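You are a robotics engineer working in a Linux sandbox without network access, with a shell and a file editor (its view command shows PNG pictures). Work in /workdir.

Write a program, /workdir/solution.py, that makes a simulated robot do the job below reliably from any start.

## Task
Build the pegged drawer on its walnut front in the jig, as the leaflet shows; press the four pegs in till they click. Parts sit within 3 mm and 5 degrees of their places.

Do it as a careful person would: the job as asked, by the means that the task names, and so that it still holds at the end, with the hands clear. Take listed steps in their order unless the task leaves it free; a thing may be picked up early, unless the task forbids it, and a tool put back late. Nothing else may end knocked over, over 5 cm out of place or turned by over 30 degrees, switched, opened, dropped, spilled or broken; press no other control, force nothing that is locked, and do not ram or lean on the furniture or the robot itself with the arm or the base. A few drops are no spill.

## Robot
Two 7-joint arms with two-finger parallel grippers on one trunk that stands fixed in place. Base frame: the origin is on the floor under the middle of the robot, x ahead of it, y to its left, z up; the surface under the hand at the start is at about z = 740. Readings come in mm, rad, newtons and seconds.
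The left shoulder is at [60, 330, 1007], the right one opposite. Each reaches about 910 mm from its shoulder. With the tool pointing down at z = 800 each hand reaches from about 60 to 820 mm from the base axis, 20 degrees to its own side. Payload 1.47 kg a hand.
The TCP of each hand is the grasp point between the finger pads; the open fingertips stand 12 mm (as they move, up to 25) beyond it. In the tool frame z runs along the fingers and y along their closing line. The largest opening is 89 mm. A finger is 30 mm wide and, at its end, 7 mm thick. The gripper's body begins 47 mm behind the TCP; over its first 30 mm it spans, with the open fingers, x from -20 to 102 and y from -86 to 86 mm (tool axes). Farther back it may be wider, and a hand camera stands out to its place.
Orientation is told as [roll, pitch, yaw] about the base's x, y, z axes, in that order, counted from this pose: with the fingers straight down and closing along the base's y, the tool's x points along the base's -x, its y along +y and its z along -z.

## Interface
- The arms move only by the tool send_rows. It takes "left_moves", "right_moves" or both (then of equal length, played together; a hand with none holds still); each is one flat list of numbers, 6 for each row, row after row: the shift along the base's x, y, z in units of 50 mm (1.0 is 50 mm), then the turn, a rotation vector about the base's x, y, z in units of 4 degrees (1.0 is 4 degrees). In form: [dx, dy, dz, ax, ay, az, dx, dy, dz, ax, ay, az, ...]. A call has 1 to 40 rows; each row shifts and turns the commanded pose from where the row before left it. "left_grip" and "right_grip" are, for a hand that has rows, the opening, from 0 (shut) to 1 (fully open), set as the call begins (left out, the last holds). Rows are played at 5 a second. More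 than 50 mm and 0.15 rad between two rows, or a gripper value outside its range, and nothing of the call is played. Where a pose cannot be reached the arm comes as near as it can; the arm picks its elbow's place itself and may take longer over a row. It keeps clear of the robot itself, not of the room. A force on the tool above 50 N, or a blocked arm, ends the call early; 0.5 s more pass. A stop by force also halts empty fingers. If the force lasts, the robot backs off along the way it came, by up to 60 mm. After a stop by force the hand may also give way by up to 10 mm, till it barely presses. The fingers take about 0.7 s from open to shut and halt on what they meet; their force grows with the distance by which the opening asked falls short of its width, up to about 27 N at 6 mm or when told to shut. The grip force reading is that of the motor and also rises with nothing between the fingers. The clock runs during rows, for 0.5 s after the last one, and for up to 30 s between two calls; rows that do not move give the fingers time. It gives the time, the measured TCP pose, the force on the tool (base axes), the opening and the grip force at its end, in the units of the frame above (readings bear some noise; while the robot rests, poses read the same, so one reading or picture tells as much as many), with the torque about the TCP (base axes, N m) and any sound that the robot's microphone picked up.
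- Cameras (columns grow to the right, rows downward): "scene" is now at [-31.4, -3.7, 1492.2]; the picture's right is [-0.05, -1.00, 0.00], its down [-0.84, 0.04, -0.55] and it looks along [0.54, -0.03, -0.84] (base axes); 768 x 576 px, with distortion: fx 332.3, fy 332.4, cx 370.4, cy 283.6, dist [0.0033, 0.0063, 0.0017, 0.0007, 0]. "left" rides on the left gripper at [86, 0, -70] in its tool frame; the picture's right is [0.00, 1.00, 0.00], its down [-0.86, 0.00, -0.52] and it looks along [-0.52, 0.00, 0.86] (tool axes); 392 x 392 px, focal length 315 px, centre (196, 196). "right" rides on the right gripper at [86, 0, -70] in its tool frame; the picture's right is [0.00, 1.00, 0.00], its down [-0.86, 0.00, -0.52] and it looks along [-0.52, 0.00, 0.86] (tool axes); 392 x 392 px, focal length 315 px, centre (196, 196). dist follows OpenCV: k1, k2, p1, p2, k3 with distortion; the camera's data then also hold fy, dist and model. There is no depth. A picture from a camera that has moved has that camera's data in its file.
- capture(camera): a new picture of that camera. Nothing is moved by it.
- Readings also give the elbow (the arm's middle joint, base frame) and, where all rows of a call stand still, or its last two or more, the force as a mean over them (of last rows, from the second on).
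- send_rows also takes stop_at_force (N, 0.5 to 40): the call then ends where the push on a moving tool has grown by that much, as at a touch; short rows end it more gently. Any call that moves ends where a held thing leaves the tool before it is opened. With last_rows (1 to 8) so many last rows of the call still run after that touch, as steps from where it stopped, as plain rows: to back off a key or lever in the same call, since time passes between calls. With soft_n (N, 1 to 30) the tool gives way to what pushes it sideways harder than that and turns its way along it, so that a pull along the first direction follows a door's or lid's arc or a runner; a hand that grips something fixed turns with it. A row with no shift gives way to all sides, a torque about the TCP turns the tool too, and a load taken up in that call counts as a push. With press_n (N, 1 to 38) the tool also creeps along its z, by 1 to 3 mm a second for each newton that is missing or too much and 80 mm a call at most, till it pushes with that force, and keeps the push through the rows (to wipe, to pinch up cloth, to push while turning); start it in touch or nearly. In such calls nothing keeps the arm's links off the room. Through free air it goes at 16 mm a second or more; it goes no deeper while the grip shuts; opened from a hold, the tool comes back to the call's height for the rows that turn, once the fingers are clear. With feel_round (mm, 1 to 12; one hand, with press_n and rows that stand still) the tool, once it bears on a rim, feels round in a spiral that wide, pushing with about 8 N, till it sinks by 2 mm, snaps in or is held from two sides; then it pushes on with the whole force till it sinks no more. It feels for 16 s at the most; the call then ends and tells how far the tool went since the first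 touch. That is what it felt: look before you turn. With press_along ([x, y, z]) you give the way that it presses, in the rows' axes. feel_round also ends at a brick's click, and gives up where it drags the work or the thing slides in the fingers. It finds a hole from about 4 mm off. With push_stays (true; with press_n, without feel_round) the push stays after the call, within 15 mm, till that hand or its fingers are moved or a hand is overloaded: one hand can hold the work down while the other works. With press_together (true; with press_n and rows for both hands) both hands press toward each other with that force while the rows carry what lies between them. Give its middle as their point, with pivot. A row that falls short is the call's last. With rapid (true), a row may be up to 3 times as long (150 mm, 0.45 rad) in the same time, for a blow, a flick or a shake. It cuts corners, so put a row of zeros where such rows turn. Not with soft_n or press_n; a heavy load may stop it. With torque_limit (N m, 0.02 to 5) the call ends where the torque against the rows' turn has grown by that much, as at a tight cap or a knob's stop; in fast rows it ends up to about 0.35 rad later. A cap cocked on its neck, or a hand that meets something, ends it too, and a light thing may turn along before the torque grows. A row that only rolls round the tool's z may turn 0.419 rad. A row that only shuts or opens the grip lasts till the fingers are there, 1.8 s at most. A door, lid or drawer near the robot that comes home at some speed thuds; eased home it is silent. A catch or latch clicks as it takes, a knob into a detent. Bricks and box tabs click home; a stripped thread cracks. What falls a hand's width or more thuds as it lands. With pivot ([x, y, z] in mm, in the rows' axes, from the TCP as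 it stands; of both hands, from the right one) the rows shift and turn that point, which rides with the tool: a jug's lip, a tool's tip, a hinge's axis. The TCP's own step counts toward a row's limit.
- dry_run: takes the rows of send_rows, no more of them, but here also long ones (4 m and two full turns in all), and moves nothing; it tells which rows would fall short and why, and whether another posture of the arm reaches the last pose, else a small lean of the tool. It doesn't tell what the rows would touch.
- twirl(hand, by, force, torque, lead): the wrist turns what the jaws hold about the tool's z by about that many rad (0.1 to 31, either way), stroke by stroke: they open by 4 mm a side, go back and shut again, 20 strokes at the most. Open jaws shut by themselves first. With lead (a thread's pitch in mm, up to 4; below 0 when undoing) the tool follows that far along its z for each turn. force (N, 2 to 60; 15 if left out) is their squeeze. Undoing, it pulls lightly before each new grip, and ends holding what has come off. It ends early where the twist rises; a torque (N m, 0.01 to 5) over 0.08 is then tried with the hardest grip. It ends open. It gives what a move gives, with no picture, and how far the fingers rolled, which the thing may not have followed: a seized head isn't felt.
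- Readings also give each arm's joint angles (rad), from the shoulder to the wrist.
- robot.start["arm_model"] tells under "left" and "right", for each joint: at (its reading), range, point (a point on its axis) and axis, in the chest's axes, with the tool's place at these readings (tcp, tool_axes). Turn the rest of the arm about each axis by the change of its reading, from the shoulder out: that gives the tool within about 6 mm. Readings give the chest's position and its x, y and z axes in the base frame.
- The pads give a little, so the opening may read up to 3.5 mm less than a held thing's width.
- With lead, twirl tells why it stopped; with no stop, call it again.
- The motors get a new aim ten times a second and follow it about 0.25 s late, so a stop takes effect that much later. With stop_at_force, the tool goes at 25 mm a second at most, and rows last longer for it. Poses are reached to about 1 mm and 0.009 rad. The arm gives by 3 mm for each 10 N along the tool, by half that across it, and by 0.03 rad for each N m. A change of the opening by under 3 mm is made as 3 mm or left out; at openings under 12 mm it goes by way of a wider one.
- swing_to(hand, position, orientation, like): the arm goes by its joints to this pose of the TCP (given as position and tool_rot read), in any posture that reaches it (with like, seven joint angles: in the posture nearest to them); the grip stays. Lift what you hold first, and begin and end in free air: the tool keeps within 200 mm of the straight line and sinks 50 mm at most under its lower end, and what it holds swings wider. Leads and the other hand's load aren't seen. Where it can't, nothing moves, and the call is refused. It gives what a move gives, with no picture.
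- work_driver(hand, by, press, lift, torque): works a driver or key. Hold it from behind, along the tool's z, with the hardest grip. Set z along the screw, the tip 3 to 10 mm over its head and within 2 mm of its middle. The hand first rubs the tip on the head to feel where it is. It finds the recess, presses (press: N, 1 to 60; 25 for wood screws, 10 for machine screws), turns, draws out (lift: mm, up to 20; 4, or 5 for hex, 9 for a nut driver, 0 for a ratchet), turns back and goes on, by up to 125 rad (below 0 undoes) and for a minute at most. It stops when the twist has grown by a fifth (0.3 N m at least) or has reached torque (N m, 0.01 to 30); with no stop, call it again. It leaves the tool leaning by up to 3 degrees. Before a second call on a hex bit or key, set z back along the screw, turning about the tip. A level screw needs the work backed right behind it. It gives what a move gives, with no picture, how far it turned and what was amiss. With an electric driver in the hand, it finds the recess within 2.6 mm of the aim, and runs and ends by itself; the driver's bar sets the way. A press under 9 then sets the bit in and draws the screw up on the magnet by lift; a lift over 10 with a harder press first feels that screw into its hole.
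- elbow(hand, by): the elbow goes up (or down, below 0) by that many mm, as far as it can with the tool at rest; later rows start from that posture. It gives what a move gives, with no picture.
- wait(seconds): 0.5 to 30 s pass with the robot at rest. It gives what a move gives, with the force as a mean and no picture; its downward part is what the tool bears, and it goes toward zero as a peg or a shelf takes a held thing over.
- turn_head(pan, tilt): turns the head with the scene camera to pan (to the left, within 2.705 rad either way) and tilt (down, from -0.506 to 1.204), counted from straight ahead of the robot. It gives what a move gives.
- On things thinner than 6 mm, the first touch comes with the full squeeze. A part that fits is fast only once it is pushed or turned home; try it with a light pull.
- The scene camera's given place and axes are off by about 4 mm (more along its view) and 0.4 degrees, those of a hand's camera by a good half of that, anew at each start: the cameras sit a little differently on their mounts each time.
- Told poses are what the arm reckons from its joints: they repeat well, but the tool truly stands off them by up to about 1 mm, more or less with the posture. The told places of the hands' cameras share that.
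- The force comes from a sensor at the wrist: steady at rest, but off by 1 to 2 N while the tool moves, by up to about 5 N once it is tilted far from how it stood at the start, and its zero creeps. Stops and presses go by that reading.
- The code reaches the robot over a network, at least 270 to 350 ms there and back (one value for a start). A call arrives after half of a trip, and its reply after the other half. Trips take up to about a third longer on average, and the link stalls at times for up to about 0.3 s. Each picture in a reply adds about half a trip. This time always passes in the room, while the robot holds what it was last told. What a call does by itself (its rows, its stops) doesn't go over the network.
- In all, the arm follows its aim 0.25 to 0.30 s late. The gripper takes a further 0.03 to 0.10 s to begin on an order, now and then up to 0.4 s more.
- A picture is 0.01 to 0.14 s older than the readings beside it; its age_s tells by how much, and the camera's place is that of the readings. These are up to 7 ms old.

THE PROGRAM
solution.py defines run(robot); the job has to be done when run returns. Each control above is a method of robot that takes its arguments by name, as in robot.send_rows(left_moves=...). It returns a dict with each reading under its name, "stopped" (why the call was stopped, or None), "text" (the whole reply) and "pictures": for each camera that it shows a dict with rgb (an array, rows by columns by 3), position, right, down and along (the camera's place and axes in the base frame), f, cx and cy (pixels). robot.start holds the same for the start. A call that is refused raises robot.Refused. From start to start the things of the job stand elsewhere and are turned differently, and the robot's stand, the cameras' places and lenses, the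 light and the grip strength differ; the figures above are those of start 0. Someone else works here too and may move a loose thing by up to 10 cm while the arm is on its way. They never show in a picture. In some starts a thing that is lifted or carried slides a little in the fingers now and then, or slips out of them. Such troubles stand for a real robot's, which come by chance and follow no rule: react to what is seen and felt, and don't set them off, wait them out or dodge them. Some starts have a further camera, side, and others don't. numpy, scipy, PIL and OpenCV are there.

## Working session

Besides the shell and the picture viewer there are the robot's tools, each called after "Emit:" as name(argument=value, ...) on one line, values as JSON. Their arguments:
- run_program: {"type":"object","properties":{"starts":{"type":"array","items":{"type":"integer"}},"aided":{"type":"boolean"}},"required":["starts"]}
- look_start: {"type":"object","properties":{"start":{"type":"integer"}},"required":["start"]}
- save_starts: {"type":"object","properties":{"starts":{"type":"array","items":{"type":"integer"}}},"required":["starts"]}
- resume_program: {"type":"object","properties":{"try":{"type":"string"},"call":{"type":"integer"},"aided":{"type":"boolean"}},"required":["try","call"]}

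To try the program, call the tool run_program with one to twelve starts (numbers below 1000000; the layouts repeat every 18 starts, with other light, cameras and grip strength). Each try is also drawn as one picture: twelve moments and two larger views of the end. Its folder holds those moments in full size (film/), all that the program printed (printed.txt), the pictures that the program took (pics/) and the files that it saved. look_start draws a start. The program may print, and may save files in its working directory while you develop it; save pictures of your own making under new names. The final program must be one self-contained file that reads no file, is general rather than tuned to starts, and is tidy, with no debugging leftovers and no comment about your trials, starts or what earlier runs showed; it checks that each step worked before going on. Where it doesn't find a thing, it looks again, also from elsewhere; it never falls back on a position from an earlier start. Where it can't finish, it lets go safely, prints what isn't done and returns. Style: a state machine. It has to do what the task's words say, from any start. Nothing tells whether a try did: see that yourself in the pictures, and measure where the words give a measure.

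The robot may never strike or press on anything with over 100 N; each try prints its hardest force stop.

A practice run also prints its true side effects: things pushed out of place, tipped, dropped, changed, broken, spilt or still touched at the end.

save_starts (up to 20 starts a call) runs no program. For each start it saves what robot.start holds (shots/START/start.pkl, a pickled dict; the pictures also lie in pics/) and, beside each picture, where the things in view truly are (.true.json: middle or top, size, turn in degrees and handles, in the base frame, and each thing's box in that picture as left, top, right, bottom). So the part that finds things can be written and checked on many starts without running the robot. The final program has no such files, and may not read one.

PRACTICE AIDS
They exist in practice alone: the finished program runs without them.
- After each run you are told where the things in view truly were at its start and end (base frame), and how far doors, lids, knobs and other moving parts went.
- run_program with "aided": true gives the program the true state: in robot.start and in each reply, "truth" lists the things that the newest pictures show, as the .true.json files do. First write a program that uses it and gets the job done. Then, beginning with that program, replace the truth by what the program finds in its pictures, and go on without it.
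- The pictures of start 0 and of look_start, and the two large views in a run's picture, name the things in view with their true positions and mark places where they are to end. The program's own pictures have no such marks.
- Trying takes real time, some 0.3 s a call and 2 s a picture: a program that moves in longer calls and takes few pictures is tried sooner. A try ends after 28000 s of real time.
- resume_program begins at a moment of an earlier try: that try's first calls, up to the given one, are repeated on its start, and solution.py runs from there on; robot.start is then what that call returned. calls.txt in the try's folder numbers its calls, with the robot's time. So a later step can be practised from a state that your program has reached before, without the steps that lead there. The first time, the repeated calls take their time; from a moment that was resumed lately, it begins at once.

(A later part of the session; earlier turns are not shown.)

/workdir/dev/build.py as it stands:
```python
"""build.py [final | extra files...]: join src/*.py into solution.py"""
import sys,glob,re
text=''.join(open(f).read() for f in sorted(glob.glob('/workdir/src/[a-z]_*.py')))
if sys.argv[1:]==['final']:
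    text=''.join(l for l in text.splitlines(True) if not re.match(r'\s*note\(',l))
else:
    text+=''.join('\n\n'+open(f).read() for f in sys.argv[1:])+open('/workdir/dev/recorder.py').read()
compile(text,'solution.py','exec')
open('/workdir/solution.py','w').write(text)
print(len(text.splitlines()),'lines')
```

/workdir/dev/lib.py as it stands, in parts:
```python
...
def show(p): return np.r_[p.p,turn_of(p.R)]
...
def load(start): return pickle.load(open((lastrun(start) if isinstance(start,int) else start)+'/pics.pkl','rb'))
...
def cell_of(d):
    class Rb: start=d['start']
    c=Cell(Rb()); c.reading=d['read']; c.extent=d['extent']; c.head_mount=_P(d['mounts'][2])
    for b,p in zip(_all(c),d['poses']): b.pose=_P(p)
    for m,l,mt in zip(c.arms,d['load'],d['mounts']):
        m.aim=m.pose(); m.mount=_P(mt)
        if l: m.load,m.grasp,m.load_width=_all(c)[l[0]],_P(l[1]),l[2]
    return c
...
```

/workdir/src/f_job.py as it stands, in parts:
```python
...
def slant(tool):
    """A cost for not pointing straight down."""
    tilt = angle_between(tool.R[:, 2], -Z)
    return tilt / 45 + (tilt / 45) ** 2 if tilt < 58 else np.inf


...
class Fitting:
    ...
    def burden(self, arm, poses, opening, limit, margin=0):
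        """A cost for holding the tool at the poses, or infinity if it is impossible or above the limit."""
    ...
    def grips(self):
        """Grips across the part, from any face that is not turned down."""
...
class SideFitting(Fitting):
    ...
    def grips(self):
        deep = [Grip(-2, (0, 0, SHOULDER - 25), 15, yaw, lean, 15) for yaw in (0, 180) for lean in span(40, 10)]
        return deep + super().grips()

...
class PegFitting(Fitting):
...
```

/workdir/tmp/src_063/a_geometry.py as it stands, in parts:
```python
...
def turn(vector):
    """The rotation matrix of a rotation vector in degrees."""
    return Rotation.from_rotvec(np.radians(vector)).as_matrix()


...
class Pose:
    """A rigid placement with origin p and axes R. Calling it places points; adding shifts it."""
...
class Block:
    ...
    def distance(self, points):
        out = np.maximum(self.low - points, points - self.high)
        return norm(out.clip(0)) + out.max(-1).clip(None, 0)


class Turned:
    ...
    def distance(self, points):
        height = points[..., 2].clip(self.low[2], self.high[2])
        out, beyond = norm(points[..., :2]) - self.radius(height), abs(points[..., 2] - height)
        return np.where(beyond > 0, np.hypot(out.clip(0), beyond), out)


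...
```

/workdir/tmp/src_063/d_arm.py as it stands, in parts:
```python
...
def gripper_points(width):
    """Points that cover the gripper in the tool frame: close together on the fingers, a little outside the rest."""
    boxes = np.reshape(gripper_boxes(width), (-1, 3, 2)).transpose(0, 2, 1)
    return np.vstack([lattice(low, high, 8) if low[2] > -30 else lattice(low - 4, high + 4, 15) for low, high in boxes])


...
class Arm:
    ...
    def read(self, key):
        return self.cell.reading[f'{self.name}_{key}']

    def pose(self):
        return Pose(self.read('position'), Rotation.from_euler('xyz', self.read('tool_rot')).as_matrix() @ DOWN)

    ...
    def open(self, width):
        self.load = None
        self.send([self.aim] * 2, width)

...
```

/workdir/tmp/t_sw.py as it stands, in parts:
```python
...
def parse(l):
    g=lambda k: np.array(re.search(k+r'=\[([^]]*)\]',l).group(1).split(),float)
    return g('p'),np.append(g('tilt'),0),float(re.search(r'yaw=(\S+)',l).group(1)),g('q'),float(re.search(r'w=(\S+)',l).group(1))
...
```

```bash
cd /workdir; F=runs/065_start197/log.txt; c(){ cut -c1-185 | sed 's/  */ /g; s/\[ /[/g; s/ q=\[[^]]*\]//'; }; grep -n "^blob\|^lies \[" $F | head -14 | c; n=$(grep -n "does not come up" $F | cut -d: -f1); sed -n "$((n-48)),$((n+1))p" $F | grep -v swing | c; cat > tmp/t_slot.py <<'E'
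exec(open('/workdir/dev/lib.py').read())
d=load('/workdir/runs/064_start197')[57]; c=cell_of(d); c.arms[0].load=None
for p in c.pegs: p.pose=None
f=PegFitting(c,c.pegs[2],-1,13.5); print(show(c.side_stand.pose),show(c.leaflet.pose))
el=50
f.part.pose=Pose((486,317,746+3*np.cos(np.radians(el))+19*np.sin(np.radians(el))),turn((90-el)*Y))@Pose(-19*Z)
for g in f.grips():
    t=f.part.pose@g.pose
    if g.thickness==13 and slant(t)<0.01:
        things=c.things([f.part])
        print('%.1f'%g.cost,t.p,min((round(b.distance(t(gripper_points(g.opening))).min(),1),b.name) for b in things),'closed',min((round(b.distance(t(gripper_points(10)-3*Z)).min(),1),b.name) for b in things),[round(f.burden(a,[t],g.opening,np.inf),1) for a in c.arms])
E
python3 tmp/t_slot.py
```

```text
8:blob peg [255.27 340.31 740. ]
19:lies [270.32 353.1 743.75 96.77 34.99 -105.97]
40:blob peg [254.25 339.75 740. ]
51:lies [270.24 352.93 743.65 89.78 -10.78 -66.28]
78:blob peg [231.59 74.62 740. ]
89:lies [250.88 93.61 743.43 69.15 -49.06 -23.77]
159:blob peg [475.04 213.32 740. ]
171:lies [484.72 212.38 743.45 108.83 46.89 -131.52]
188:blob peg [508.96 192.75 740. ]
198:lies [516.24 212.23 743.57 80.13 -25.28 -4.32]
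231:blob peg [637.08 -95.89 740. ]
241:lies [645. -75.91 743.52 85.86 4.8 -37.87]
271:blob peg [637.06 -95.97 740. ]
281:lies [644.7 -75.51 743.49 34.84 -85.93 76.2 ]
 send r t=1410.7 p=[443.4 108.6 975.4] tilt=[0.6 -0.7] yaw=163.9 F=[-0.6, -0.4, 12.0] w=0.0 
press 13 [-0. 0.83 -8.3 ] [-0.4 -0.5 12. ] [0.13 0.15 0. ] 11.36 None
 send r t=1412.6 p=[442.8 106.8 966.2] tilt=[0.6 -0.8] yaw=163.9 F=[0.6, 1.2, 10.6] w=0.0 snap
press 18 [-0.57 -0.95 -17.5 ] [0.8 1.1 10.6] [0.12 0.1 0. ] 2.16 snap
 send r t=1414.5 p=[443.1 107.4 965.9] tilt=[0.5 -0.7] yaw=163.9 F=[-0.7, 0.0, 10.0] w=0.0 
press 10 [-0.32 -0.42 -17.8 ] [-0.5 -0.1 10. ] [0.12 0.08 0. ] 1.86 None
 send r t=1416.3 p=[443.4 107.7 966.1] tilt=[0.2 -0.2] yaw=163.9 F=[-1.1, 0.0, 2.2] w=0.0 
press 2 [-0.21 -0.25 -17.6 ] [-0.9 -0.1 2.2] [0.14 0.11 0. ] 2.06 None
 send r t=1418.3 p=[443.3 107.2 994.1] tilt=[0.1 -0.2] yaw=163.9 F=[-0.3, 0.1, -0.4] w=0.0 
pushed peg True -0.94
 send r t=1420.6 p=[442.9 107. 1070. ] tilt=[0.1 -0.2] yaw=163.9 F=[0.0, 0.5, -0.6] w=0.0 
 send r t=1428.0 p=[390. -303.7 1061.5] tilt=[7.5 -13.2] yaw=-40.1 F=[-0.1, 0.5, -0.8] w=88.8 
 pic 43 right t=1428
refit bottom stand [478.63 -309.46 740.01 -0. -0. -0.26] 0.58 244
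refit bottom [475.97 -309.03 835.1 -0.24 -0.2 -0.38] 0.51 328
credible bottom 0.51 328 0.85 0.12
 pic 44 scene t=1433
blob bottom [564.09 -362.45 745.81]
 send r t=1439.0 p=[493.1 -363.2 1044.8] tilt=[0.4 -30.5] yaw=179.9 F=[-0.1, 0.7, -0.6] w=88.8 
 pic 45 right t=1439
refit bottom [469.74 -302.28 829.01 -180. 0.14 -0.07] 0.89 218
refit bottom [469.65 -296.7 828.93 -179.99 0.06 -0.1 ] 0.88 208
lies bottom []
 send r t=1443.2 p=[492.5 -364.1 1069.1] tilt=[0.8 -30.3] yaw=179.7 F=[-0.2, 0.6, -0.6] w=88.8 
 send r t=1450.5 p=[393.1 -168.3 1088.6] tilt=[-13.1 -7.4] yaw=-60.4 F=[-0.1, 0.3, 0.0] w=88.8 
 pic 46 right t=1450
refit bottom [474.74 -308.57 829.03 -179.97 0.07 -0.04] 0.67 485
refit bottom [474.71 -307.7 829.09 -179.97 0.08 -0.05] 0.67 482
credible bottom 0.74 488 0.96 0.03
lies bottom [110]
lies [477.08 -310.21 830.05 -179.42 -0.23 -2.89]
plan bottom right 3.68 [0. 0. 85.07 127.28 -127.28 0. ]
 send l t=1461.0 p=[430.7 153.8 1028.7] tilt=[-26. -15.] yaw=-39.8 F=[0.1, 0.8, 0.2] w=88.8 
 send r t=1468.0 p=[472.1 -311.7 965.4] tilt=[0.6 -1.7] yaw=89.9 F=[-0.4, 0.4, -0.4] w=24.7 
 pic 47 right t=1468
refit bottom [474.24 -311.99 829.91 0.57 -1.97 -0.2 ] 0.90 256
credible bottom 0.90 256 1.00 0.00
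 send r t=1469.8 p=[469.6 -312.7 964.9] tilt=[0.6 -1.8] yaw=89.9 F=[-0.2, 0.7, -0.9] w=24.7 
 send r t=1473.1 p=[471. -312.9 915.5] tilt=[0.6 -1.7] yaw=89.9 F=[-0.3, 0.4, -0.1] w=24.7 
 send r t=1475.1 p=[471.5 -312.9 915.2] tilt=[0.6 -2.6] yaw=90.0 F=[2.1, 0.4, -0.2] w=4.8 
 send r t=1477.3 p=[471.5 -312.9 916.1] tilt=[0.6 -2.8] yaw=90.0 F=[2.8, 0.6, -0.5] w=4.8 stopped in row 6 (right hand): the force on the tool
 send r t=1478.8 p=[471. -312.9 915.8] tilt=[0.6 -2.3] yaw=90.0 F=[-0.2, 0.4, -0.5] w=24.7 
 send r t=1481.3 p=[468.4 -312.6 965.4] tilt=[0.6 -1.9] yaw=90.0 F=[-0.3, 0.6, -0.5] w=24.7 
TROUBLE the bottom does not come up
 send r t=1483.2 p=[468.3 -312.7 985.6] tilt=[0.6 -1.9] yaw=90.0 F=[-0.4, 0.5, -0.3] w=24.7 
[463.98 280.75 740.01   0.    -0.    -0.19] [553.16 253.8  740.09  -1.35  29.88   6.48]
0.0 [495.   317.   792.07] (np.float64(-2.3), 'side stand') closed (np.float64(0.3), 'side stand') [inf, inf]
0.0 [495.   317.   792.07] (np.float64(-2.3), 'side stand') closed (np.float64(-1.8), 'leaflet') [inf, inf]
1.8 [495.   317.   793.87] (np.float64(-0.5), 'side stand') closed (np.float64(2.1), 'side stand') [inf, inf]
1.8 [495.   317.   793.87] (np.float64(-1.4), 'leaflet') closed (np.float64(-1.3), 'leaflet') [inf, inf]
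3.3 [495.   317.   795.37] (np.float64(1.0), 'side stand') closed (np.float64(3.6), 'side stand') [inf, inf]
3.3 [495.   317.   795.37] (np.float64(-1.9), 'leaflet') closed (np.float64(-2.0), 'leaflet') [inf, inf]
4.8 [495.   317.   796.87] (np.float64(2.5), 'side stand') closed (np.float64(5.1), 'side stand') [inf, inf]
4.8 [495.   317.   796.87] (np.float64(-1.3), 'leaflet') closed (np.float64(-1.3), 'leaflet') [inf, inf]
2.0 [483.   317.   792.07] (np.float64(-2.3), 'side stand') closed (np.float64(0.3), 'side stand') [inf, inf]
2.0 [483.   317.   792.07] (np.float64(-2.3), 'side stand') closed (np.float64(0.3), 'side stand') [inf, inf]
```

```bash
cd /workdir && ls && diff -r tmp/src_063 src; python3 dev/build.py final; python3 dev/lint.py; wc -l solution.py; awk 'length>140' solution.py
```

```text
dev
pics
runs
shots
solution.py
src
start0
tmp
diff -r tmp/src_063/e_cell.py src/e_cell.py
332a333,345
>     def register(self, view, bodies):
>         """Shift a view that would take edges of the bodies for their neighbours, if it then fits clearly better."""
>         others, start, merits = self.things(), view.slack, []
>         seen = [Body(body.name, body.shape, body.pose) for body in bodies]
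>         search([view], seen, self.things(bodies), view.pose, {0: (3.5, 0.5), 1: (3.5, 0.5)}, np.full(6, 0.005))
>         for shift in (0 * Z, bodies[0].pose.p - seen[0].pose.p):
>             view.place(view.told, start + np.append(shift @ view.told.R, 0 * Z))
>             adjust([view], {body: (body.pose, FIXED) for body in bodies}, others, (3, 2, 1.5))
>             merits.append(sum(support([view], body, others) for body in bodies))
>         note('register', merits[0], merits[1], view.slack - start)
>         if merits[1] < merits[0] + 25:
>             view.place(view.told, start)
> 
359a373,374
>                 for view in views:
>                     self.register(view, partners)
diff -r tmp/src_063/f_job.py src/f_job.py
313c313
<         """Lower the key point by depth below the pose where it meets the rim; if it catches, lift, aim anew and retry."""
---
>         """Lower the key point by depth below the pose where it meets the rim; if it is seen or felt to catch, aim anew and retry."""
317a318
>             unloaded = arm.read('wrist_force')[2]
318a320
>             push = arm.read('wrist_force')[2] - unloaded
321,322c323,324
<             note('enter', self.part.name, miss, arm.read('wrist_force'))
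<             if miss[2] < -0.55 * depth:
---
>             note('enter', self.part.name, miss, push)
>             if miss[2] < -0.55 * depth and push < 2:
531c533
<         """By the head. To shift a peg that lies against something, also nearer to its tip, or by its ends."""
---
>         """By the head, less deeply if that leans on something. To shift a peg, also nearer to its tip, or by its ends."""
536a539
>         grips += [Grip(reach - less, 0 * X, less, yaw, 0, 13, self.gap, frame) for less in (4, 2.5, 1) for yaw in (0, 180) if reach > 5.7]
2465 lines
unused def choose 2393
unused def check 2431
unused def recover 2438
unused def finish 2451
unused arg edges eye 158
unused arg edges place 507
unused arg cost pose 2235
longest 139 0
1025 def open(self, width):
2024 arm.open(self.grip.opening)
2375 print(f'{state.name.lower()}: {trouble}')
2458 print(f'finish: {trouble}')
2460 print(f'Not done: {", ".join(missing)}.' if missing else 'The drawer is built.')
2465 solution.py
```

```bash
cd /workdir && sed -n 1,330p src/f_job.py
```

```text
# ---------------------------------------------------------------- fitting the parts

class Grip:
    """A hold on a part. In the given frame the pads hold a point, the tool leans about its closing line,
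    and the fingers' lowest corners reach that far below the point."""

    def __init__(self, cost, point, reach, yaw, lean, thickness, gap=10, frame=Pose()):
        pose = tool_at((0, 0, 0), yaw, lean * level(yaw + 90))
        across, _, along = -pose.R[2]
        inset = min(FINGER, reach / max(abs(across), 1e-6)) / 2
        pad = (np.sign(across) * (FINGER / 2 - inset), 0, fingertip(thickness) - (reach - inset * abs(across)) / along)
        self.pose = frame @ (pose + (point - pose(pad)))
        self.cost, self.thickness, self.opening = cost, thickness, thickness + 2 * gap


def slant(tool):
    """A cost for not pointing straight down."""
    tilt = angle_between(tool.R[:, 2], -Z)
    return tilt / 45 + (tilt / 45) ** 2 if tilt < 58 else np.inf


DITHER = [(0, 0), (0, 0), (0, 0), (1, 1), (-1, -1), (-1, 1), (1, -1), (2, 0), (-2, 0), (0, 2), (0, -2), (0, 0)]


class Fitting:
    """The work of putting one part in its place."""

    lift = approach = None      # how far the part is lifted; from how far the fingers come
    hover = 30                  # how far over its place the part is first held
    spins = (0 * Z,)            # the turns that leave the part as it is
    lies = ()                   # the turns after which it can rest on the table
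    holds = (0,)                # where along its length, from its middle, it may be held when it lies; the best first
    tips = ()                   # the turns from which it topples back, when it is let go on an edge
    gap = 9                     # how far the open fingers stand off it
    margin = 2                  # how far they keep off other things; this grows when they are blocked
    wobble = STANDING           # how far the part may be off where it stands
    heights = (0,)              # about how far over its place it may stick, and still be pressed home
    leans = 0                   # how far it may then lean
    loose = np.inf              # from this height on it is only caught on a rim, and can be lifted off

    def __init__(self, cell, part):
        self.cell, self.part = cell, part
        self.arm = self.grip = self.origin = self.watcher = self.post = None
        self.done = self.clicked = False
        self.setbacks = 0
        self.tried = []         # an arm, a tool pose with which it has been at the part, and a cost for doing so again

    def reluctance(self, arm, tool):
        return sum(cost for other, pose, cost in self.tried if other is arm and tool.near(pose, 25, 35))

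    def go_to(self, tool, approach, opening):
        """Bring the hand to the pose from which it approaches the part. If it cannot get there, that way is not tried again."""
        self.tried.append([self.arm, tool, np.inf])
        self.arm.travel(approach, opening)
        self.tried[-1][-1] = 4

    def burden(self, arm, poses, opening, limit, margin=0):
        """A cost for holding the tool at the poses, or infinity if it is impossible or above the limit."""
        if min(map(arm.chain.spare, poses)) < 12:
            return np.inf
        obstacles = self.cell.things([self.part]) + arm.other().parked + [Body('table', self.cell.table.shape, Pose((1 - margin) * Z))]
        room, strain = np.inf, 0.0
        for pose in poses:
            room = min(room, arm.room(pose, opening, obstacles) - margin)
            strain = max(strain, arm.chain.strain(pose) if room > -0.5 else np.inf)
            if strain >= limit:
                return np.inf
        return strain + 2 / (room + 1)

    def plan(self, places=None):
        """Choose the hand and the grip that can take the part and bring it to the places; tells whether there is one."""
        part, screens = self.part, self.cell.things([self.part])
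        spins, places = [Pose(R=turn(spin)) for spin in self.spins], places or self.places()
        best, least, skin = None, np.inf, part.skin()
        options = [(grip.cost + slant(part.pose @ grip.pose) + min(slant(places[0] @ spin @ grip.pose) for spin in spins), grip)
                   for grip in self.grips()]
        options = [(cost + norm(part.pose.p - arm.chain.shoulder) / 150 + self.reluctance(arm, part.pose @ grip.pose), arm, grip)
                   for cost, grip in options if cost < np.inf for arm in self.cell.arms]
        for cost, arm, grip in sorted(options, key=lambda option: option[0]):
            if cost >= least:
                break
            tool = part.pose @ grip.pose
            if clearance(tool(gripper_points(grip.thickness - 3) - 3 * Z), screens) < 1:
                continue    # the shutting fingers would meet something else
            poses = [tool @ Pose(-share * self.approach * Z) for share in (0, 0.4, 1)] + [tool + self.lift * Z]
            cost += self.burden(arm, poses, grip.opening, least - cost, self.margin)
            if cost < least:
                cost += 5 * max(0, 0.5 - arm.sight(poses[2], skin[norm(skin - tool.p) < 70], screens))
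            for spin in spins if cost < least else ():
                tools = [place @ spin @ grip.pose for place in places]
                tools.append(min(tools, key=lambda pose: pose.p[2]) @ Pose(-self.approach * Z))
                total = cost + norm(tool.way_to(tools[0])[1]) / 360
                total += self.burden(arm, tools, grip.opening, least - total) if slant(tools[0]) < np.inf else np.inf
                if total < least:
                    best, least = (arm, grip, spin), total
        if best:
            self.arm, self.grip, spin = best
            part.pose, self.grip.pose = part.pose @ spin.inverse(), spin @ self.grip.pose
            note('plan', part.name, self.arm.name, least, self.grip.pose)
        return bool(best)

    def grips(self):
        """Grips across the part, from any face that is not turned down."""
        shape, pose, grips = self.part.shape, self.part.pose, []
        for along, up, way in itertools.product(range(3), range(3), (1, -1)):
            axes = np.eye(3)[along], np.cross(way * np.eye(3)[up], np.eye(3)[along]), way * np.eye(3)[up]
            length, width, height = abs(np.array(axes)) @ (shape.high - shape.low)
            if along != up and width < 75 and way * pose.R[2, up] > -0.3:
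                frame, reach = Pose((shape.low + shape.high) / 2, np.array(axes).T), min(height / 2, 15)
                holds = self.holds if length > 100 else (0,)
                grips += [Grip(abs(hold - holds[0]) / 15 + 1 - way * pose.R[2, up], (hold, 0, height / 2 - reach), reach - 1.2,
                               yaw, lean, width, self.gap, frame)
                          for hold in holds for yaw in (0, 180) for lean in span(60, 7.5)]
        return [grip for grip in grips if slant(pose @ grip.pose) < np.inf
                and shape.distance(grip.pose(gripper_points(grip.opening))).min() > 4]

    def resting_places(self):
        """Free poses on the table from which the part can be taken for fitting."""
        cell, part = self.cell, self.part
        others, spots = cell.things([part]), grid(cell.extent[0] + 40, cell.extent[1] - 40, 25)
        free = np.min([body.distance(spots + 5 * Z) for body in others], axis=0)
        costs = norm(spots - part.pose.p) / 400 + norm(spots - cell.front.pose.p) / 200 + 8 * np.exp(-free / (30 + part.size() / 2))
        for _ in range(7):
            spot = spots[costs.argmin()]
            costs[norm(spots - spot) < 140] = np.inf
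            for lie, yaw in itertools.product([part.pose.R, *map(turn, self.lies)], (0, 90, -90, 180, 45, -45, 135, -135)):
                laid = Body(part.name, part.shape, placed(spot, yaw) @ Pose(R=lie))
                laid.pose = rested(laid) + (spot - laid.middle()) * (1, 1, 0)
                if cell.on_table(laid.skin(), 12) and clearance(laid.skin(), others) > 15:
                    now, part.pose = part.pose, laid.pose
                    handy, part.pose = self.plan(), now
                    if handy:
                        yield laid

    def plan_shift(self):
        """Plan to lay the part down where it can be taken for fitting, or else to let it topple there; returns that pose, or None."""
        places = self.resting_places() if self.plan([self.part.pose]) else []
        for tips, places in zip(([0 * Z], self.tips), itertools.tee(places)):
            for laid in places:
                for target in (tipped(laid, tip) for tip in tips):
                    if self.plan([target, target + self.lift * Z]):
                        return target
        return None

    def escapes(self):
        """The headings along which the part can slide to where it lies more freely, each with a cost and a length."""
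        cell, others, skin = self.cell, self.cell.things([self.part]), self.part.pose(self.part.shape.skin(5))
        lengths = np.arange(0, 300, 6)
        for way in range(0, 360, 10):
            trail = skin + lengths[:, None, None] * level(way)
            low, high = (np.min([body.distance(trail + height * Z).min(1) for body in others], axis=0) for height in (0, 120))
            unblocked = low > min(low[0], 3) - 1.5 - np.minimum(lengths / 20, 2.5)
            free = np.cumprod(unblocked & [cell.on_table(points, 25) for points in trail])
            costs = np.where(free * (lengths > 25), 60 / (low.clip(0) + 5) + 150 / (high.clip(0) + 15) + lengths / 40, np.inf)
            if costs.min() < np.inf:
                yield way, costs.min(), min(lengths[costs.argmin()], 50 + self.part.size() / 4)

    def nudge(self):
        """Push the part along the table with shut fingers, away from what keeps them from gripping it."""
        cell, part, options = self.cell, self.part, []
        skin = part.pose(part.shape.skin(3))
        floor = skin[:, 2].min()
        tilts = [0 * Z] + [size * level(way) for size in (18, 35) for way in range(0, 360, 90)]
        for way, cost, length in self.escapes():
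            frame = placed(np.append(part.middle()[:2], floor + 1.5), way)
            ahead, across, _ = frame.local(skin[skin[:, 2] < floor + 15]).T
            for twist, tilt, aside in itertools.product((0, 90, 180, 270), tilts, (0, 4, -4, 10, -10)):
                tool = tool_at((0, 0, 0), twist, tilt)
                points = tool(gripper_points(0))
                tip = points[points[:, 2] < points[:, 2].min() + 6]
                met = abs(across - aside) < np.ptp(tip[:, 1]) / 2
                if met.any():
                    reach = points[points[:, 2] < tip[:, 2].min() + 14, 0].max()
                    tool = frame @ (tool + (ahead[met].min() - 4 - reach, aside - tip[:, 1].mean(), -tip[:, 2].min()))
                    poses = [tool + 30 * Z] + [tool + share * (length + 4) * level(way) for share in np.linspace(0, 1, 7)]
                    price = cost + abs(aside) / 8 + 20 / np.ptp(tip[:, 1]) + norm(tilt) / 20
                    options += [(price + norm(tool.p - arm.chain.shoulder) / 150 + self.reluctance(arm, tool), arm, poses)
                                for arm in cell.arms]
        self.arm, (above, start, *_, end) = self.easiest(options, f'neither hand can get at the {part.name} as it lies')
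        self.go_to(start, above, 0)
        if not self.arm.feel(start, 4, 4) or self.arm.pose().near(start, 2.5, 2):
            self.arm.feel(end, 8, 4)
        self.arm.line(self.arm.aim + 30 * Z + 3 * unit(start.p - end.p), 8)

    def easiest(self, options, excuse):
        """Of options (cost, arm, poses) for shut fingers, the arm and the poses of the best that is possible."""
        best, least = None, np.inf
        for cost, arm, poses in sorted(options, key=lambda option: option[0]):
            if cost < least:
                cost += self.burden(arm, poses, 0, least - cost)
            if cost < least:
                best, least = (arm, poses), cost
        if best is None:
            raise Trouble(excuse)
        return best

    def watch(self):
        """Put the other hand where its camera sees the joint while the part is brought to it."""
        other, (points, cost, distance) = self.arm.other(), self.sight()
        if self.watcher is other and other.pose().near(self.post, 3, 2):
            return
        poses = self.places() + ([] if self.arm.load else [self.part.pose + self.lift * Z])
        ahead = [body for pose in poses for body in self.arm.bodies(pose @ self.grip.pose, self.grip.opening)]
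        ahead += [Body('path', self.part.shape, pose) for pose in poses]
        marks = np.vstack([point + 12 * np.vstack([np.eye(3), -np.eye(3)[:2]]) + 3 * Z for point in points])
        self.watcher = None
        try:
            self.post = other.viewpoint(np.mean(points, axis=0), distance, cost, ahead, marks)
            other.travel(self.post, OPEN)
            self.watcher = other
        except Trouble:
            note('no watcher')
            other.park()

    def confirm(self, view):
        """Fit the part again where it waits to be taken; tells whether it is there, as far as the view can show that."""
        cell, part, before = self.cell, self.part, self.part.pose
        if len(outline(view, part, cell.things())[0]) < 25:
            return True
        if part.upright() and part.shape is not BACK:
            cell.refit([view], part, 3, 1, self.wobble)
        else:
            cell.refit_lying([view], part, 4)
        return part.pose.near(before, 8, 12) and cell.credible([view], part, 0.45 if part.shape is PEG else 0.62)

    def locate(self):
        """Look for the part all over the table, the more closely the more setbacks it has had."""
        self.cell.locate(self.part, 1 + self.setbacks // 3)

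    def find_in_stand(self, stand, slot):
        """Look for the part in its stand, and else all over the table."""
        last, self.part.pose = self.part.pose, stand.pose @ slot
        if not (last and last.near(self.part.pose, 90, 180) and self.confirm(self.cell.view_stand(stand))):
            self.part.pose = last
            self.locate()

    def seen_in_place(self, views, heights):
        """Whether the views show the part in its place, or stuck at about one of the heights over it."""
        cell, part, last, fits = self.cell, self.part, self.part.pose, []
        for height in heights if views else ():
            part.pose = self.place() + height * Z
            if len(heights) > 1:
                search(views, [part], cell.things(), self.rim(), {2: (2 + heights[1] / 2, 0.7), 3: (self.leans, 3), 4: (self.leans, 3)})
            freedom = {body: (body.pose, FIXED if body is cell.front else STANDING) for body in [part, *self.partners()]}
            adjust(views, freedom, cell.things())
            above = np.clip(part.pose.p[2] - self.place().p[2], 0, 1.15 * heights[-1])
            if part.pose.near(self.place() + above * Z, 2.5, 3 + self.leans * (above > 14)) and cell.credible(views, part, 0.5):
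                fits.append((support(views, part, cell.things()), part.pose))
        part.pose = max(fits, key=lambda fit: fit[0])[1] if fits else last
        note('fitted', cell, views)
        note('in place', part.name, [round(fit[0]) for fit in fits], self.place().inverse() @ part.pose)
        return bool(fits)

    def look_at_place(self):
        """Pictures of the part's place, from beyond where the part may stick out of it."""
        part, last = self.part, self.part.pose
        part.pose = self.place() + self.heights[-1] * Z
        try:
            return self.cell.look_round(self.place()((part.shape.high[2] - 2) * Z), 150 + 0.6 * part.size())
        finally:
            part.pose = last

    def found_in_place(self):
        """Look whether a part that has left the fingers near its place has gone in there."""
        last = self.part.pose
        near = self.origin and last and norm((last.p - self.place().p)[:2]) < 40
        return bool(near) and self.seen_in_place(self.look_at_place(), self.heights)

    def caught(self):
        return self.part.pose.p[2] > self.place().p[2] + self.loose

    def take(self):
        """Grip the part as planned, after a last look at it from just above, and lift it."""
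        arm, part, grip = self.arm, self.part, self.grip
        approach = grip.pose @ Pose(-self.approach * Z)
        self.go_to(part.pose @ grip.pose, part.pose @ approach, grip.opening)
        if not self.confirm(arm.look()):
            raise Trouble(f'the {part.name} is not where it was')
        self.origin, goal = part.pose, part.pose @ grip.pose
        arm.line(part.pose @ approach)
        blocked = arm.feel(goal, 6, 4) and not arm.pose().near(goal, 2.5, 2)
        if blocked or not -3.5 < arm.shut() - grip.thickness < max(1.7, grip.thickness / 10):
            self.margin = min(self.margin + 2 * blocked, 4)
            self.let_go()
            raise Trouble(f'the fingers missed the {part.name}')
        tool = arm.pose()
        part.pose = tool @ Pose((goal.local(tool.p) * (-1, 0, -1))) @ grip.pose.inverse()
        arm.hold(part)
        if arm.feel(tool + 15 * Z, 25):
            self.tried[-1][-1] = np.inf
            self.let_go()
            raise Trouble(f'the {part.name} does not come up')
        arm.line(tool + self.lift * Z, 8)

    def measure(self, key, slid=False):
        """See how the part sits in the fingers, most exactly near its key point."""
        self.cell.measure(self.arm, self.partners(), self.watcher, self.part.pose(key), slid)

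    def bring(self, pose, key):
        """Carry the part over the pose given by the function, see how it hangs, and come down to just above."""
        arm = self.arm
        arm.travel(arm.carrying(pose() + (self.hover + 15 * bool(self.setbacks)) * Z))
        self.watch()
        self.measure(key, slid=True)
        if norm((self.part.pose(key) - pose()(key))[:2]) > 4:
            arm.line(arm.carrying(pose() + 0.6 * self.hover * Z), 8)
        arm.settle(arm.carrying(pose() + 4 * Z))
        self.measure(key)

    def enter(self, pose, key, depth, dither=(0.3, 0.3)):
        """Lower the key point by depth below the pose where it meets the rim; if it is seen or felt to catch, aim anew and retry."""
        arm = self.arm
        for offset in DITHER:
            shift = self.cell.front.pose.R @ np.append(np.multiply(offset, dither), 0)
            arm.settle(arm.carrying(pose() + shift + 2.5 * Z))
            unloaded = arm.read('wrist_force')[2]
            arm.send(arm.steps(arm.carrying(pose() + shift - depth * Z)))
            push = arm.read('wrist_force')[2] - unloaded
            self.measure(key)
            miss = self.part.pose(key) - pose()(key)
            note('enter', self.part.name, miss, push)
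            if miss[2] < -0.55 * depth and push < 2:
                return
            arm.send(arm.steps(arm.aim + (depth + 2.5) * Z))
            self.measure(key)
        raise Trouble(f'the {self.part.name} does not go in')

    def let_go(self):
```

```bash
cd /workdir && sed -n 330,760p src/f_job.py; cat src/g_run.py
```

```text
    def let_go(self):
        arm = self.arm
        arm.open(self.grip.opening)
        arm.line(arm.pose() @ Pose(-self.approach * Z), 10)

    def put_down(self, pose):
        """Set the held part down softly at that pose and let go; draw well back from one that is to topple."""
        arm = self.arm
        arm.travel(arm.carrying(pose + self.lift * Z))
        arm.feel(arm.carrying(pose - 2 * Z), 4)
        self.let_go()
        if not pose.near(rested(self.part), np.inf, 10 + 200 / self.part.size()):
            arm.glide(arm.aim @ Pose(-self.part.size() / 2 * Z))

    def give_up(self):
        """Put the held part back or, failing that, on what is right below it."""
        try:
            self.put_down(self.origin)
        except Trouble:
            if self.arm.load:
                self.arm.feel(self.arm.aim + (TABLE - 2 - self.part.skin()[:, 2].min()) * Z, 4, 4)
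                self.let_go()

    def push(self, forces):
        """Press the part's top down with shut fingers; tells whether it snapped home or got there."""
        top, home = (pose(self.part.shape.high * Z) for pose in (self.part.pose, self.place()))
        options = []
        for arm, lean, twist in itertools.product(self.cell.arms, (0, 10, -10, 20, -20), span(180, 30)):
            tool = Grip(0, top, 0, tilt_and_yaw(arm.pose())[1] + twist, lean, 0).pose
            options.append((abs(lean) / 3 + abs(twist) / 90 + 2.5 * (arm is not self.arm), arm, [tool + 15 * Z, tool + (home - top)]))
        self.arm, (above, _) = self.easiest(options, f'neither hand can get at the {self.part.name} to press it')
        arm, contact = self.arm, above.local(top + 15 * Z)
        arm.travel(above, 0)
        snapped, left = False, -np.inf
        if arm.feel(above + (home[2] - top[2] - 21) * Z, 4, 3):
            snapped = arm.press(contact, forces, home - 3 * Z)
            left = arm.pose()(contact)[2] - home[2]
        arm.send(arm.straight(arm.aim + 30 * Z, 10))
        arm.aim = arm.pose()
        note('pushed', self.part.name, snapped, left)
        self.clicked = snapped and -6 < left < 2.5
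        return self.clicked or -4 < left < self.proud

    def press(self):
        """Most parts need no pressing."""

    def sits(self):
        """Whether the hands' cameras show the part in its place, as they stand or else from better places."""
        views = [arm.look() for arm in self.cell.arms if not arm.pose().near(arm.home, 5, 5)]
        return self.seen_in_place(views, (0,)) or self.seen_in_place(self.look_at_place(), (0,))


class SideFitting(Fitting):
    lift, approach, hover = 75, 55, 50
    lies, tips, holds = (90 * X, -90 * X), (45 * Z, -45 * Z), (45, 60, 30, 15, 0)

    def __init__(self, cell, way):
        super().__init__(cell, cell.sides[way])
        self.way = way

    def place(self):
        return self.cell.front.pose @ Pose((5, self.way * PITCH, -HOUSING_DEPTH))

    def places(self):
        return [self.place(), self.place() + (HOUSING_DEPTH + self.hover) * Z]

    def partners(self):
        return [self.cell.front]

    def find(self):
        self.find_in_stand(self.cell.side_stand, SIDE_SLOTS[self.way])

    def grips(self):
        deep = [Grip(-2, (0, 0, SHOULDER - 25), 15, yaw, lean, 15) for yaw in (0, 180) for lean in span(40, 10)]
        return deep + super().grips()

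    def sight(self):
        return [self.place()(HOUSING_DEPTH * Z)], from_direction(raised_direction(125 * self.arm.other().way, 36)), 190

    def seat(self):
        arm, foot = self.arm, np.zeros(3)
        self.bring(lambda: self.place() + HOUSING_DEPTH * Z, foot)
        arm.settle(arm.carrying(self.place() + (HOUSING_DEPTH + 3) * Z))
        arm.feel(arm.carrying(self.place() - 2 * Z), 5)
        if self.part.pose.p[2] > self.place().p[2] + 3:
            arm.feel_round(3, 10)
        self.measure(foot)
        note('side', self.place().inverse() @ self.part.pose)
        if self.part.pose.p[2] > self.place().p[2] + 2.5:
            raise Trouble(f'the {self.part.name} does not go into its housing')
        self.let_go()


class BackFitting(Fitting):
    lift, approach = 30, 45
    lies, tips = (0 * X,), (45 * Y, -45 * Y, 78 * X, -78 * X)
    holds = (0, 10, -10, 20, -20, 30, -30, 45, -45, 60, -60, 102, -102)

    def __init__(self, cell):
        super().__init__(cell, cell.back)

    def shoulder(self, way):
        """The point of a side that the middle of the back's housing comes to rest on."""
        return self.cell.sides[way].pose((-8, 0, SHOULDER))

    def place(self):
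        left, right = self.shoulder(1), self.shoulder(-1)
        return placed((left + right) / 2 + 10 * Z, heading(left - right) - 90)

    def places(self):
        return [self.place(), self.place() + (5 + self.hover) * Z]

    def partners(self):
        return [self.cell.front, *self.cell.sides.values()]

    def find(self):
        if self.setbacks or not self.part.pose:
            self.locate()

    def sight(self):
        return [self.place()((-35, way * PITCH, -10)) for way in (1, -1)], from_direction(raised_direction(180, 35)), 260

    def seat(self):
        """One housing goes onto its side first; that end then steers the other. Last, the holes are lined up."""
        arm, first = self.arm, self.arm.other().way
        short = -1.5 * self.cell.front.pose.R[:, 0]

        def key(way):
            return np.array([0, way * PITCH, -15])

        def entry(way, roll):
            pose = self.place().turned(self.cell.front.pose.R @ (-first * roll, 0, 0))
            return pose + (self.shoulder(way) + short - pose(key(way)))

        self.bring(lambda: entry(first, 2.0), key(first))
        self.enter(lambda: entry(first, 2.0), key(first), 3.5, (0, 0.3))
        for offset in DITHER:
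            shift = 0.3 * offset[1] * self.cell.front.pose.R[:, 1]
            arm.send(arm.steps(arm.carrying(entry(-first, 1.7) + shift + 2.5 * Z)))
            arm.send(arm.steps(arm.carrying(entry(-first, 0) + shift - 3.8 * Z), 1.5))
            self.measure(key(-first))
            miss = self.part.pose(key(-first)) - self.shoulder(-first)
            note('second end', miss, self.part.pose(key(first)) - self.shoulder(first), arm.read('wrist_force'))
            if miss[2] < -2:
                break
        else:
            raise Trouble('the back does not go onto the second side')
        beyond = 0.3
        for _ in range(6):
            for height in (2.5, -1):
                arm.send(arm.steps(arm.carrying(self.place() @ Pose((beyond, 0, height))), 1.7))
            self.measure(np.zeros(3))
            gap = -min(self.place().local(self.part.pose(key(way)))[0] for way in (1, -1))
            note('gap', gap, beyond)
            if gap < 0.6:
                break
            beyond += 0.4 * gap
        else:
            raise Trouble('the back does not come into line with the sides')
        self.let_go()


class PegFitting(Fitting):
    lift, approach, hover = 40, 30, 20
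    spins = [spin * Z for spin in range(0, 360, 30)]
    lies, heights, leans, gap, margin = (90 * Y,), (0, 7, 14, 21), 9, 6.5, 0
    wobble = np.array([1, 1, 0.4, 1, 1, 0.01])
    proud, loose = 0.3, 15.5

    def __init__(self, cell, peg, way, row):
        super().__init__(cell, peg)
        self.way, self.row = way, row

    def rim(self):
        """The mouth of the back's hole."""
        return self.cell.back.pose @ Pose((self.row + 3, self.way * PITCH, 0))

    def socket(self):
        """The mouth of the side's hole under it."""
        return self.cell.sides[self.way].pose((self.row - 5, 0, SHOULDER))

    def place(self):
        return self.rim() @ Pose(-PEG_SHANK * Z)

    def places(self):
        return [self.rim() - 11 * Z, self.rim() + self.hover * Z]

    def partners(self):
        return [self.cell.front, *self.cell.sides.values(), self.cell.back]

    def find(self):
        """Take the pegs of the rack first, but none from a slot where that has failed; they are all alike."""
        cell, last = self.cell, self.part.pose
        slots = [slot for slot in RACK_SLOTS[::-self.way]
                 if all(norm(tool(20 * Z) - cell.rack.pose(slot(33 * Z))) > 17 for _, tool, _ in self.tried)]
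        cell.view_rack([self.part] + [peg for peg in cell.pegs if peg is not self.part and not peg.rest], slots)
        if not self.part.pose:
            self.part.pose = last
            self.locate()
            if cell.back.distance(self.part.pose(12 * Z)) < -2:
                raise Trouble('the peg that is seen already sticks in the back')

    def grips(self):
        """By the head, less deeply if that leans on something. To shift a peg, also nearer to its tip, or by its ends."""
        pose, head = self.part.pose, np.array([0, 0, 33])
        if self.part.upright():
            return [Grip(0, head, 6.7, yaw, lean, 13, self.gap) for yaw in range(0, 360, 30) for lean in span(30, 15)]
        frame, reach = pose.inverse() @ placed(pose(head), heading(pose.R[:, 2])), min(5.8, pose(head)[2] - TABLE - 1.3)
        grips = [Grip(0, 0 * X, reach, yaw, lean, 13, self.gap, frame) for yaw in (0, 180) for lean in span(60, 10)]
        grips += [Grip(reach - less, 0 * X, less, yaw, 0, 13, self.gap, frame) for less in (4, 2.5, 1) for yaw in (0, 180) if reach > 5.7]
        grips += [Grip(2, -12 * X, reach, yaw, 0, 13, self.gap, frame) for yaw in (0, 180)]
        return grips + [Grip(2 + abs(aside) / 12, (-14, aside, 0), reach, yaw + twist, 0, PEG_LENGTH, self.gap, frame)
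                        for aside in span(12, 4) for yaw in (90, -90) for twist in span(6, 6) if abs(pose.R[2, 2]) < 0.3]

    def sight(self):
        closing = (self.rim() @ self.grip.pose).R[:, 1]

        def cost(pose, direction):
            return abs(angle_between(direction, Z) - 60) / 15 + abs(abs(wrap(2 * (heading(direction) - heading(closing)))) / 2 - 55) / 25
        return [self.rim().p], cost, 170

    def seat(self):
        """The peg goes through the back and draws it into line with the side. If the fingers have room, they push it on till it holds."""
        arm, peg, tip = self.arm, self.part, np.zeros(3)
        self.bring(self.rim, tip)
        self.enter(self.rim, tip, 4)
        socket = self.socket()
        way = np.append((socket - self.rim().p)[:2], socket[2] - peg.pose.p[2])
        meeting, room = arm.aim + way, clearance(arm.pose()(gripper_points(arm.load_width)), self.partners()) + way[2] - 1
        if room < 4.5:
            arm.feel(meeting - room * Z, 5)
            note('socket shallow', room)
            return self.let_go()
        for offset in DITHER[2:8]:
            aside = np.append(np.multiply(offset, 0.7), 0)
            arm.send(arm.steps(meeting + aside + 3 * Z))
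            arm.feel(meeting + aside - 4.5 * Z, 5)
            if peg.pose.p[2] > socket[2] - 3.5:
                arm.press(arm.grasp.p, (7, 11, 15), np.append(peg.pose.p[:2], socket[2] - 4))
            note('socket', peg.pose.p - socket, socket - self.rim().p, room)
            if peg.pose.p[2] < socket[2] - 2.5:
                break
        self.let_go()

    def press(self):
        if not self.push(range(8, 39, 5)):
            raise Trouble('the peg does not click home')

    def sits(self):
        """A click at the right height tells that as well as a picture."""
        if self.clicked:
            self.part.pose = self.place()
        return self.clicked or super().sits()


class BottomFitting(Fitting):
    lift, approach = 45, 50
    spins = (0 * Z, 180 * Z, 180 * X, 180 * Y)
    holds, gap, heights = (0, 20, -20, 40, -40, 60, -60, 75, -75), 10, range(0, 161, 32)
    wobble = STANDING * (1, 1, 1, 0.3, 3, 1)
    proud, loose = 2.5, 30

    def __init__(self, cell):
        super().__init__(cell, cell.bottom)

    def place(self):
        return self.cell.front.pose @ Pose((29, 0, 83))

    def slot(self, way):
        """The middle of a groove's mouth, as deep in as the bottom reaches."""
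        return self.cell.sides[way].pose((24, -2 * way, 171))

    def rim(self):
        left, right = self.slot(1), self.slot(-1)
        return placed((left + right) / 2 + 89 * Z, heading(left - right) - 90)

    def places(self):
        return [self.rim(), self.rim() + (self.hover + 5) * Z, self.place() + 35 * Z]

    def partners(self):
        return [self.cell.front, *self.cell.sides.values(), self.cell.back]

    def find(self):
        self.find_in_stand(self.cell.bottom_stand, BOTTOM_SLOT)

    def sight(self):
        way = self.arm.other().way
        return [self.slot(way)], from_direction(raised_direction(135 * way, 40)), 200

    def seat(self):
        """One corner goes into its groove first, then the other; the bottom slides the last bit by itself."""
        arm, first = self.arm, self.arm.other().way

        def key(way):
            return np.array([0, way * 105.5, -89])

        def entry():
            pose = self.rim().turned(self.cell.front.pose.R @ (-first * 2.0, 0, 0))
            return pose + (self.slot(first) - first * 1.0 * self.cell.front.pose.R[:, 1] - pose(key(first)))

        self.bring(entry, key(first))
        self.enter(entry, key(first), 4, (0.3, 0))
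        for offset in DITHER:
            shift = 0.3 * offset[0] * self.cell.front.pose.R[:, 0]
            arm.feel(arm.carrying(self.rim() + shift - 7 * Z), 4)
            self.measure(key(-first))
            miss = self.part.pose(key(-first)) - self.slot(-first)
            note('second corner', miss, self.part.pose(key(first)) - self.slot(first))
            if miss[2] < -5:
                break
            arm.line(arm.carrying(entry() - 4 * Z), 3)
        else:
            raise Trouble('the bottom does not go into the second groove')
        arm.feel(arm.carrying(self.place() + 28 * Z), 6, 4)
        self.measure(np.zeros(3))
        if self.part.pose.p[2] > self.place().p[2] + 50:
            raise Trouble('the bottom sticks in the grooves')
        self.let_go()

    def press(self):
        if not self.push((6, 11)):
            raise Trouble('the bottom does not go all the way down')


# ---------------------------------------------------------------- the state machine

class State(enum.Enum):
    SURVEY = enum.auto()    # find the fixtures and calibrate the cameras
    CHOOSE = enum.auto()    # pick the leaflet's next step
    FIND = enum.auto()      # measure where its part is
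    SHIFT = enum.auto()     # lay a part that lies awkwardly down elsewhere, or push it there
    TAKE = enum.auto()
    SEAT = enum.auto()
    PRESS = enum.auto()
    CHECK = enum.auto()
    RECOVER = enum.auto()   # get clear after a trouble and decide where to go on
    FINISH = enum.auto()    # let go, park the arms and report
    END = enum.auto()


class Job:
    """Each state is a method that does its step and names the next state."""

    PATIENCE = 14   # setbacks with one part before giving up

    def __init__(self, robot):
        self.cell = cell = Cell(robot)
        holes = itertools.product(PEG_ROWS, (-1, 1))
        self.fittings = [SideFitting(cell, -1), SideFitting(cell, 1), BackFitting(cell),
                         *(PegFitting(cell, peg, way, row) for peg, (row, way) in zip(cell.pegs, holes)), BottomFitting(cell)]
        self.fitting = self.fittings[0]
        self.failed = None
        self.troubles = Trouble, robot.Refused, ValueError     # the last comes from a fit that has nothing to go on

    def run(self):
        state = State.SURVEY
        while state is not State.END:
            try:
                state = getattr(self, state.name.lower())()
            except self.troubles as trouble:
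                print(f'{state.name.lower()}: {trouble}')
                note('TROUBLE', trouble)
                self.fitting.setbacks += 1
                self.failed = self.failed if state is State.RECOVER else state
                state = State.RECOVER
            if state in (State.RECOVER, State.SHIFT) and self.fitting.setbacks > self.PATIENCE:
                state = State.FINISH

    def survey(self):
        cell = self.cell
        cell.survey()
        cell.calibrate(self.fitting.setbacks)
        if cell.has_head:
            cell.align_head()
        cell.view_rack(cell.pegs, RACK_SLOTS)
        cell.view_stand(cell.bottom_stand)
        cell.locate(cell.back)
        return State.CHOOSE

    def choose(self):
        for self.fitting in self.fittings:
            if not self.fitting.done:
                return State.FIND
        return State.FINISH

    def find(self):
        fitting = self.fitting
        if fitting.found_in_place():
            return State.TAKE if self.failed is State.PRESS and fitting.caught() and fitting.plan() else State.PRESS
        fitting.find()
        return State.TAKE if fitting.plan() else State.SHIFT

    def shift(self):
        fitting = self.fitting
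        target = fitting.plan_shift()
        if target:
            fitting.take()
            fitting.put_down(target)
        else:
            fitting.nudge()
        fitting.setbacks += 1
        return State.FIND

    def take(self):
        self.fitting.watcher = None
        self.fitting.watch()
        self.fitting.take()
        return State.SEAT

    def seat(self):
        self.fitting.seat()
        return State.PRESS

    def press(self):
        self.fitting.press()
        return State.CHECK

    def check(self):
        fitting = self.fitting
        if not fitting.sits():
            raise Trouble(f'the {fitting.part.name} does not sit right')
        fitting.done, fitting.part.rest = True, fitting.part.pose
        return State.CHOOSE

    def recover(self):
        """Lift the hand clear, letting go of what is stuck. A held part is tried again, or now and then put back to be gripped anew."""
        fitting, arm = self.fitting, self.fitting.arm
        if self.failed is State.SURVEY:
            return State.SURVEY
        if arm and arm.pose().p[2] < 1000 and arm.feel(arm.aim + 20 * Z, 10, 4) and arm.load:
            fitting.let_go()
        if arm and arm.load:
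            if self.failed is not State.SHIFT and fitting.setbacks % 3:
                return State.SEAT
            fitting.put_down(fitting.origin)
        return State.FIND

    def finish(self):
        for arm in self.cell.arms:
            try:
                if arm.load:
                    self.fitting.give_up()
                arm.park()
            except self.troubles as trouble:
                print(f'finish: {trouble}')
        missing = [fitting.part.name for fitting in self.fittings if not fitting.done]
        print(f'Not done: {", ".join(missing)}.' if missing else 'The drawer is built.')
        return State.END


def run(robot):
    Job(robot).run()
```

```bash
cd /workdir && cp solution.py tmp/solution_final_066.py && cp -r src tmp/src_066 && grep -n "note(\|open(\|pickle\|truth" solution.py | head; python3 -c "import ast;ast.parse(open('solution.py').read())"
```

```text
1025:    def open(self, width):
2024:        arm.open(self.grip.opening)
```

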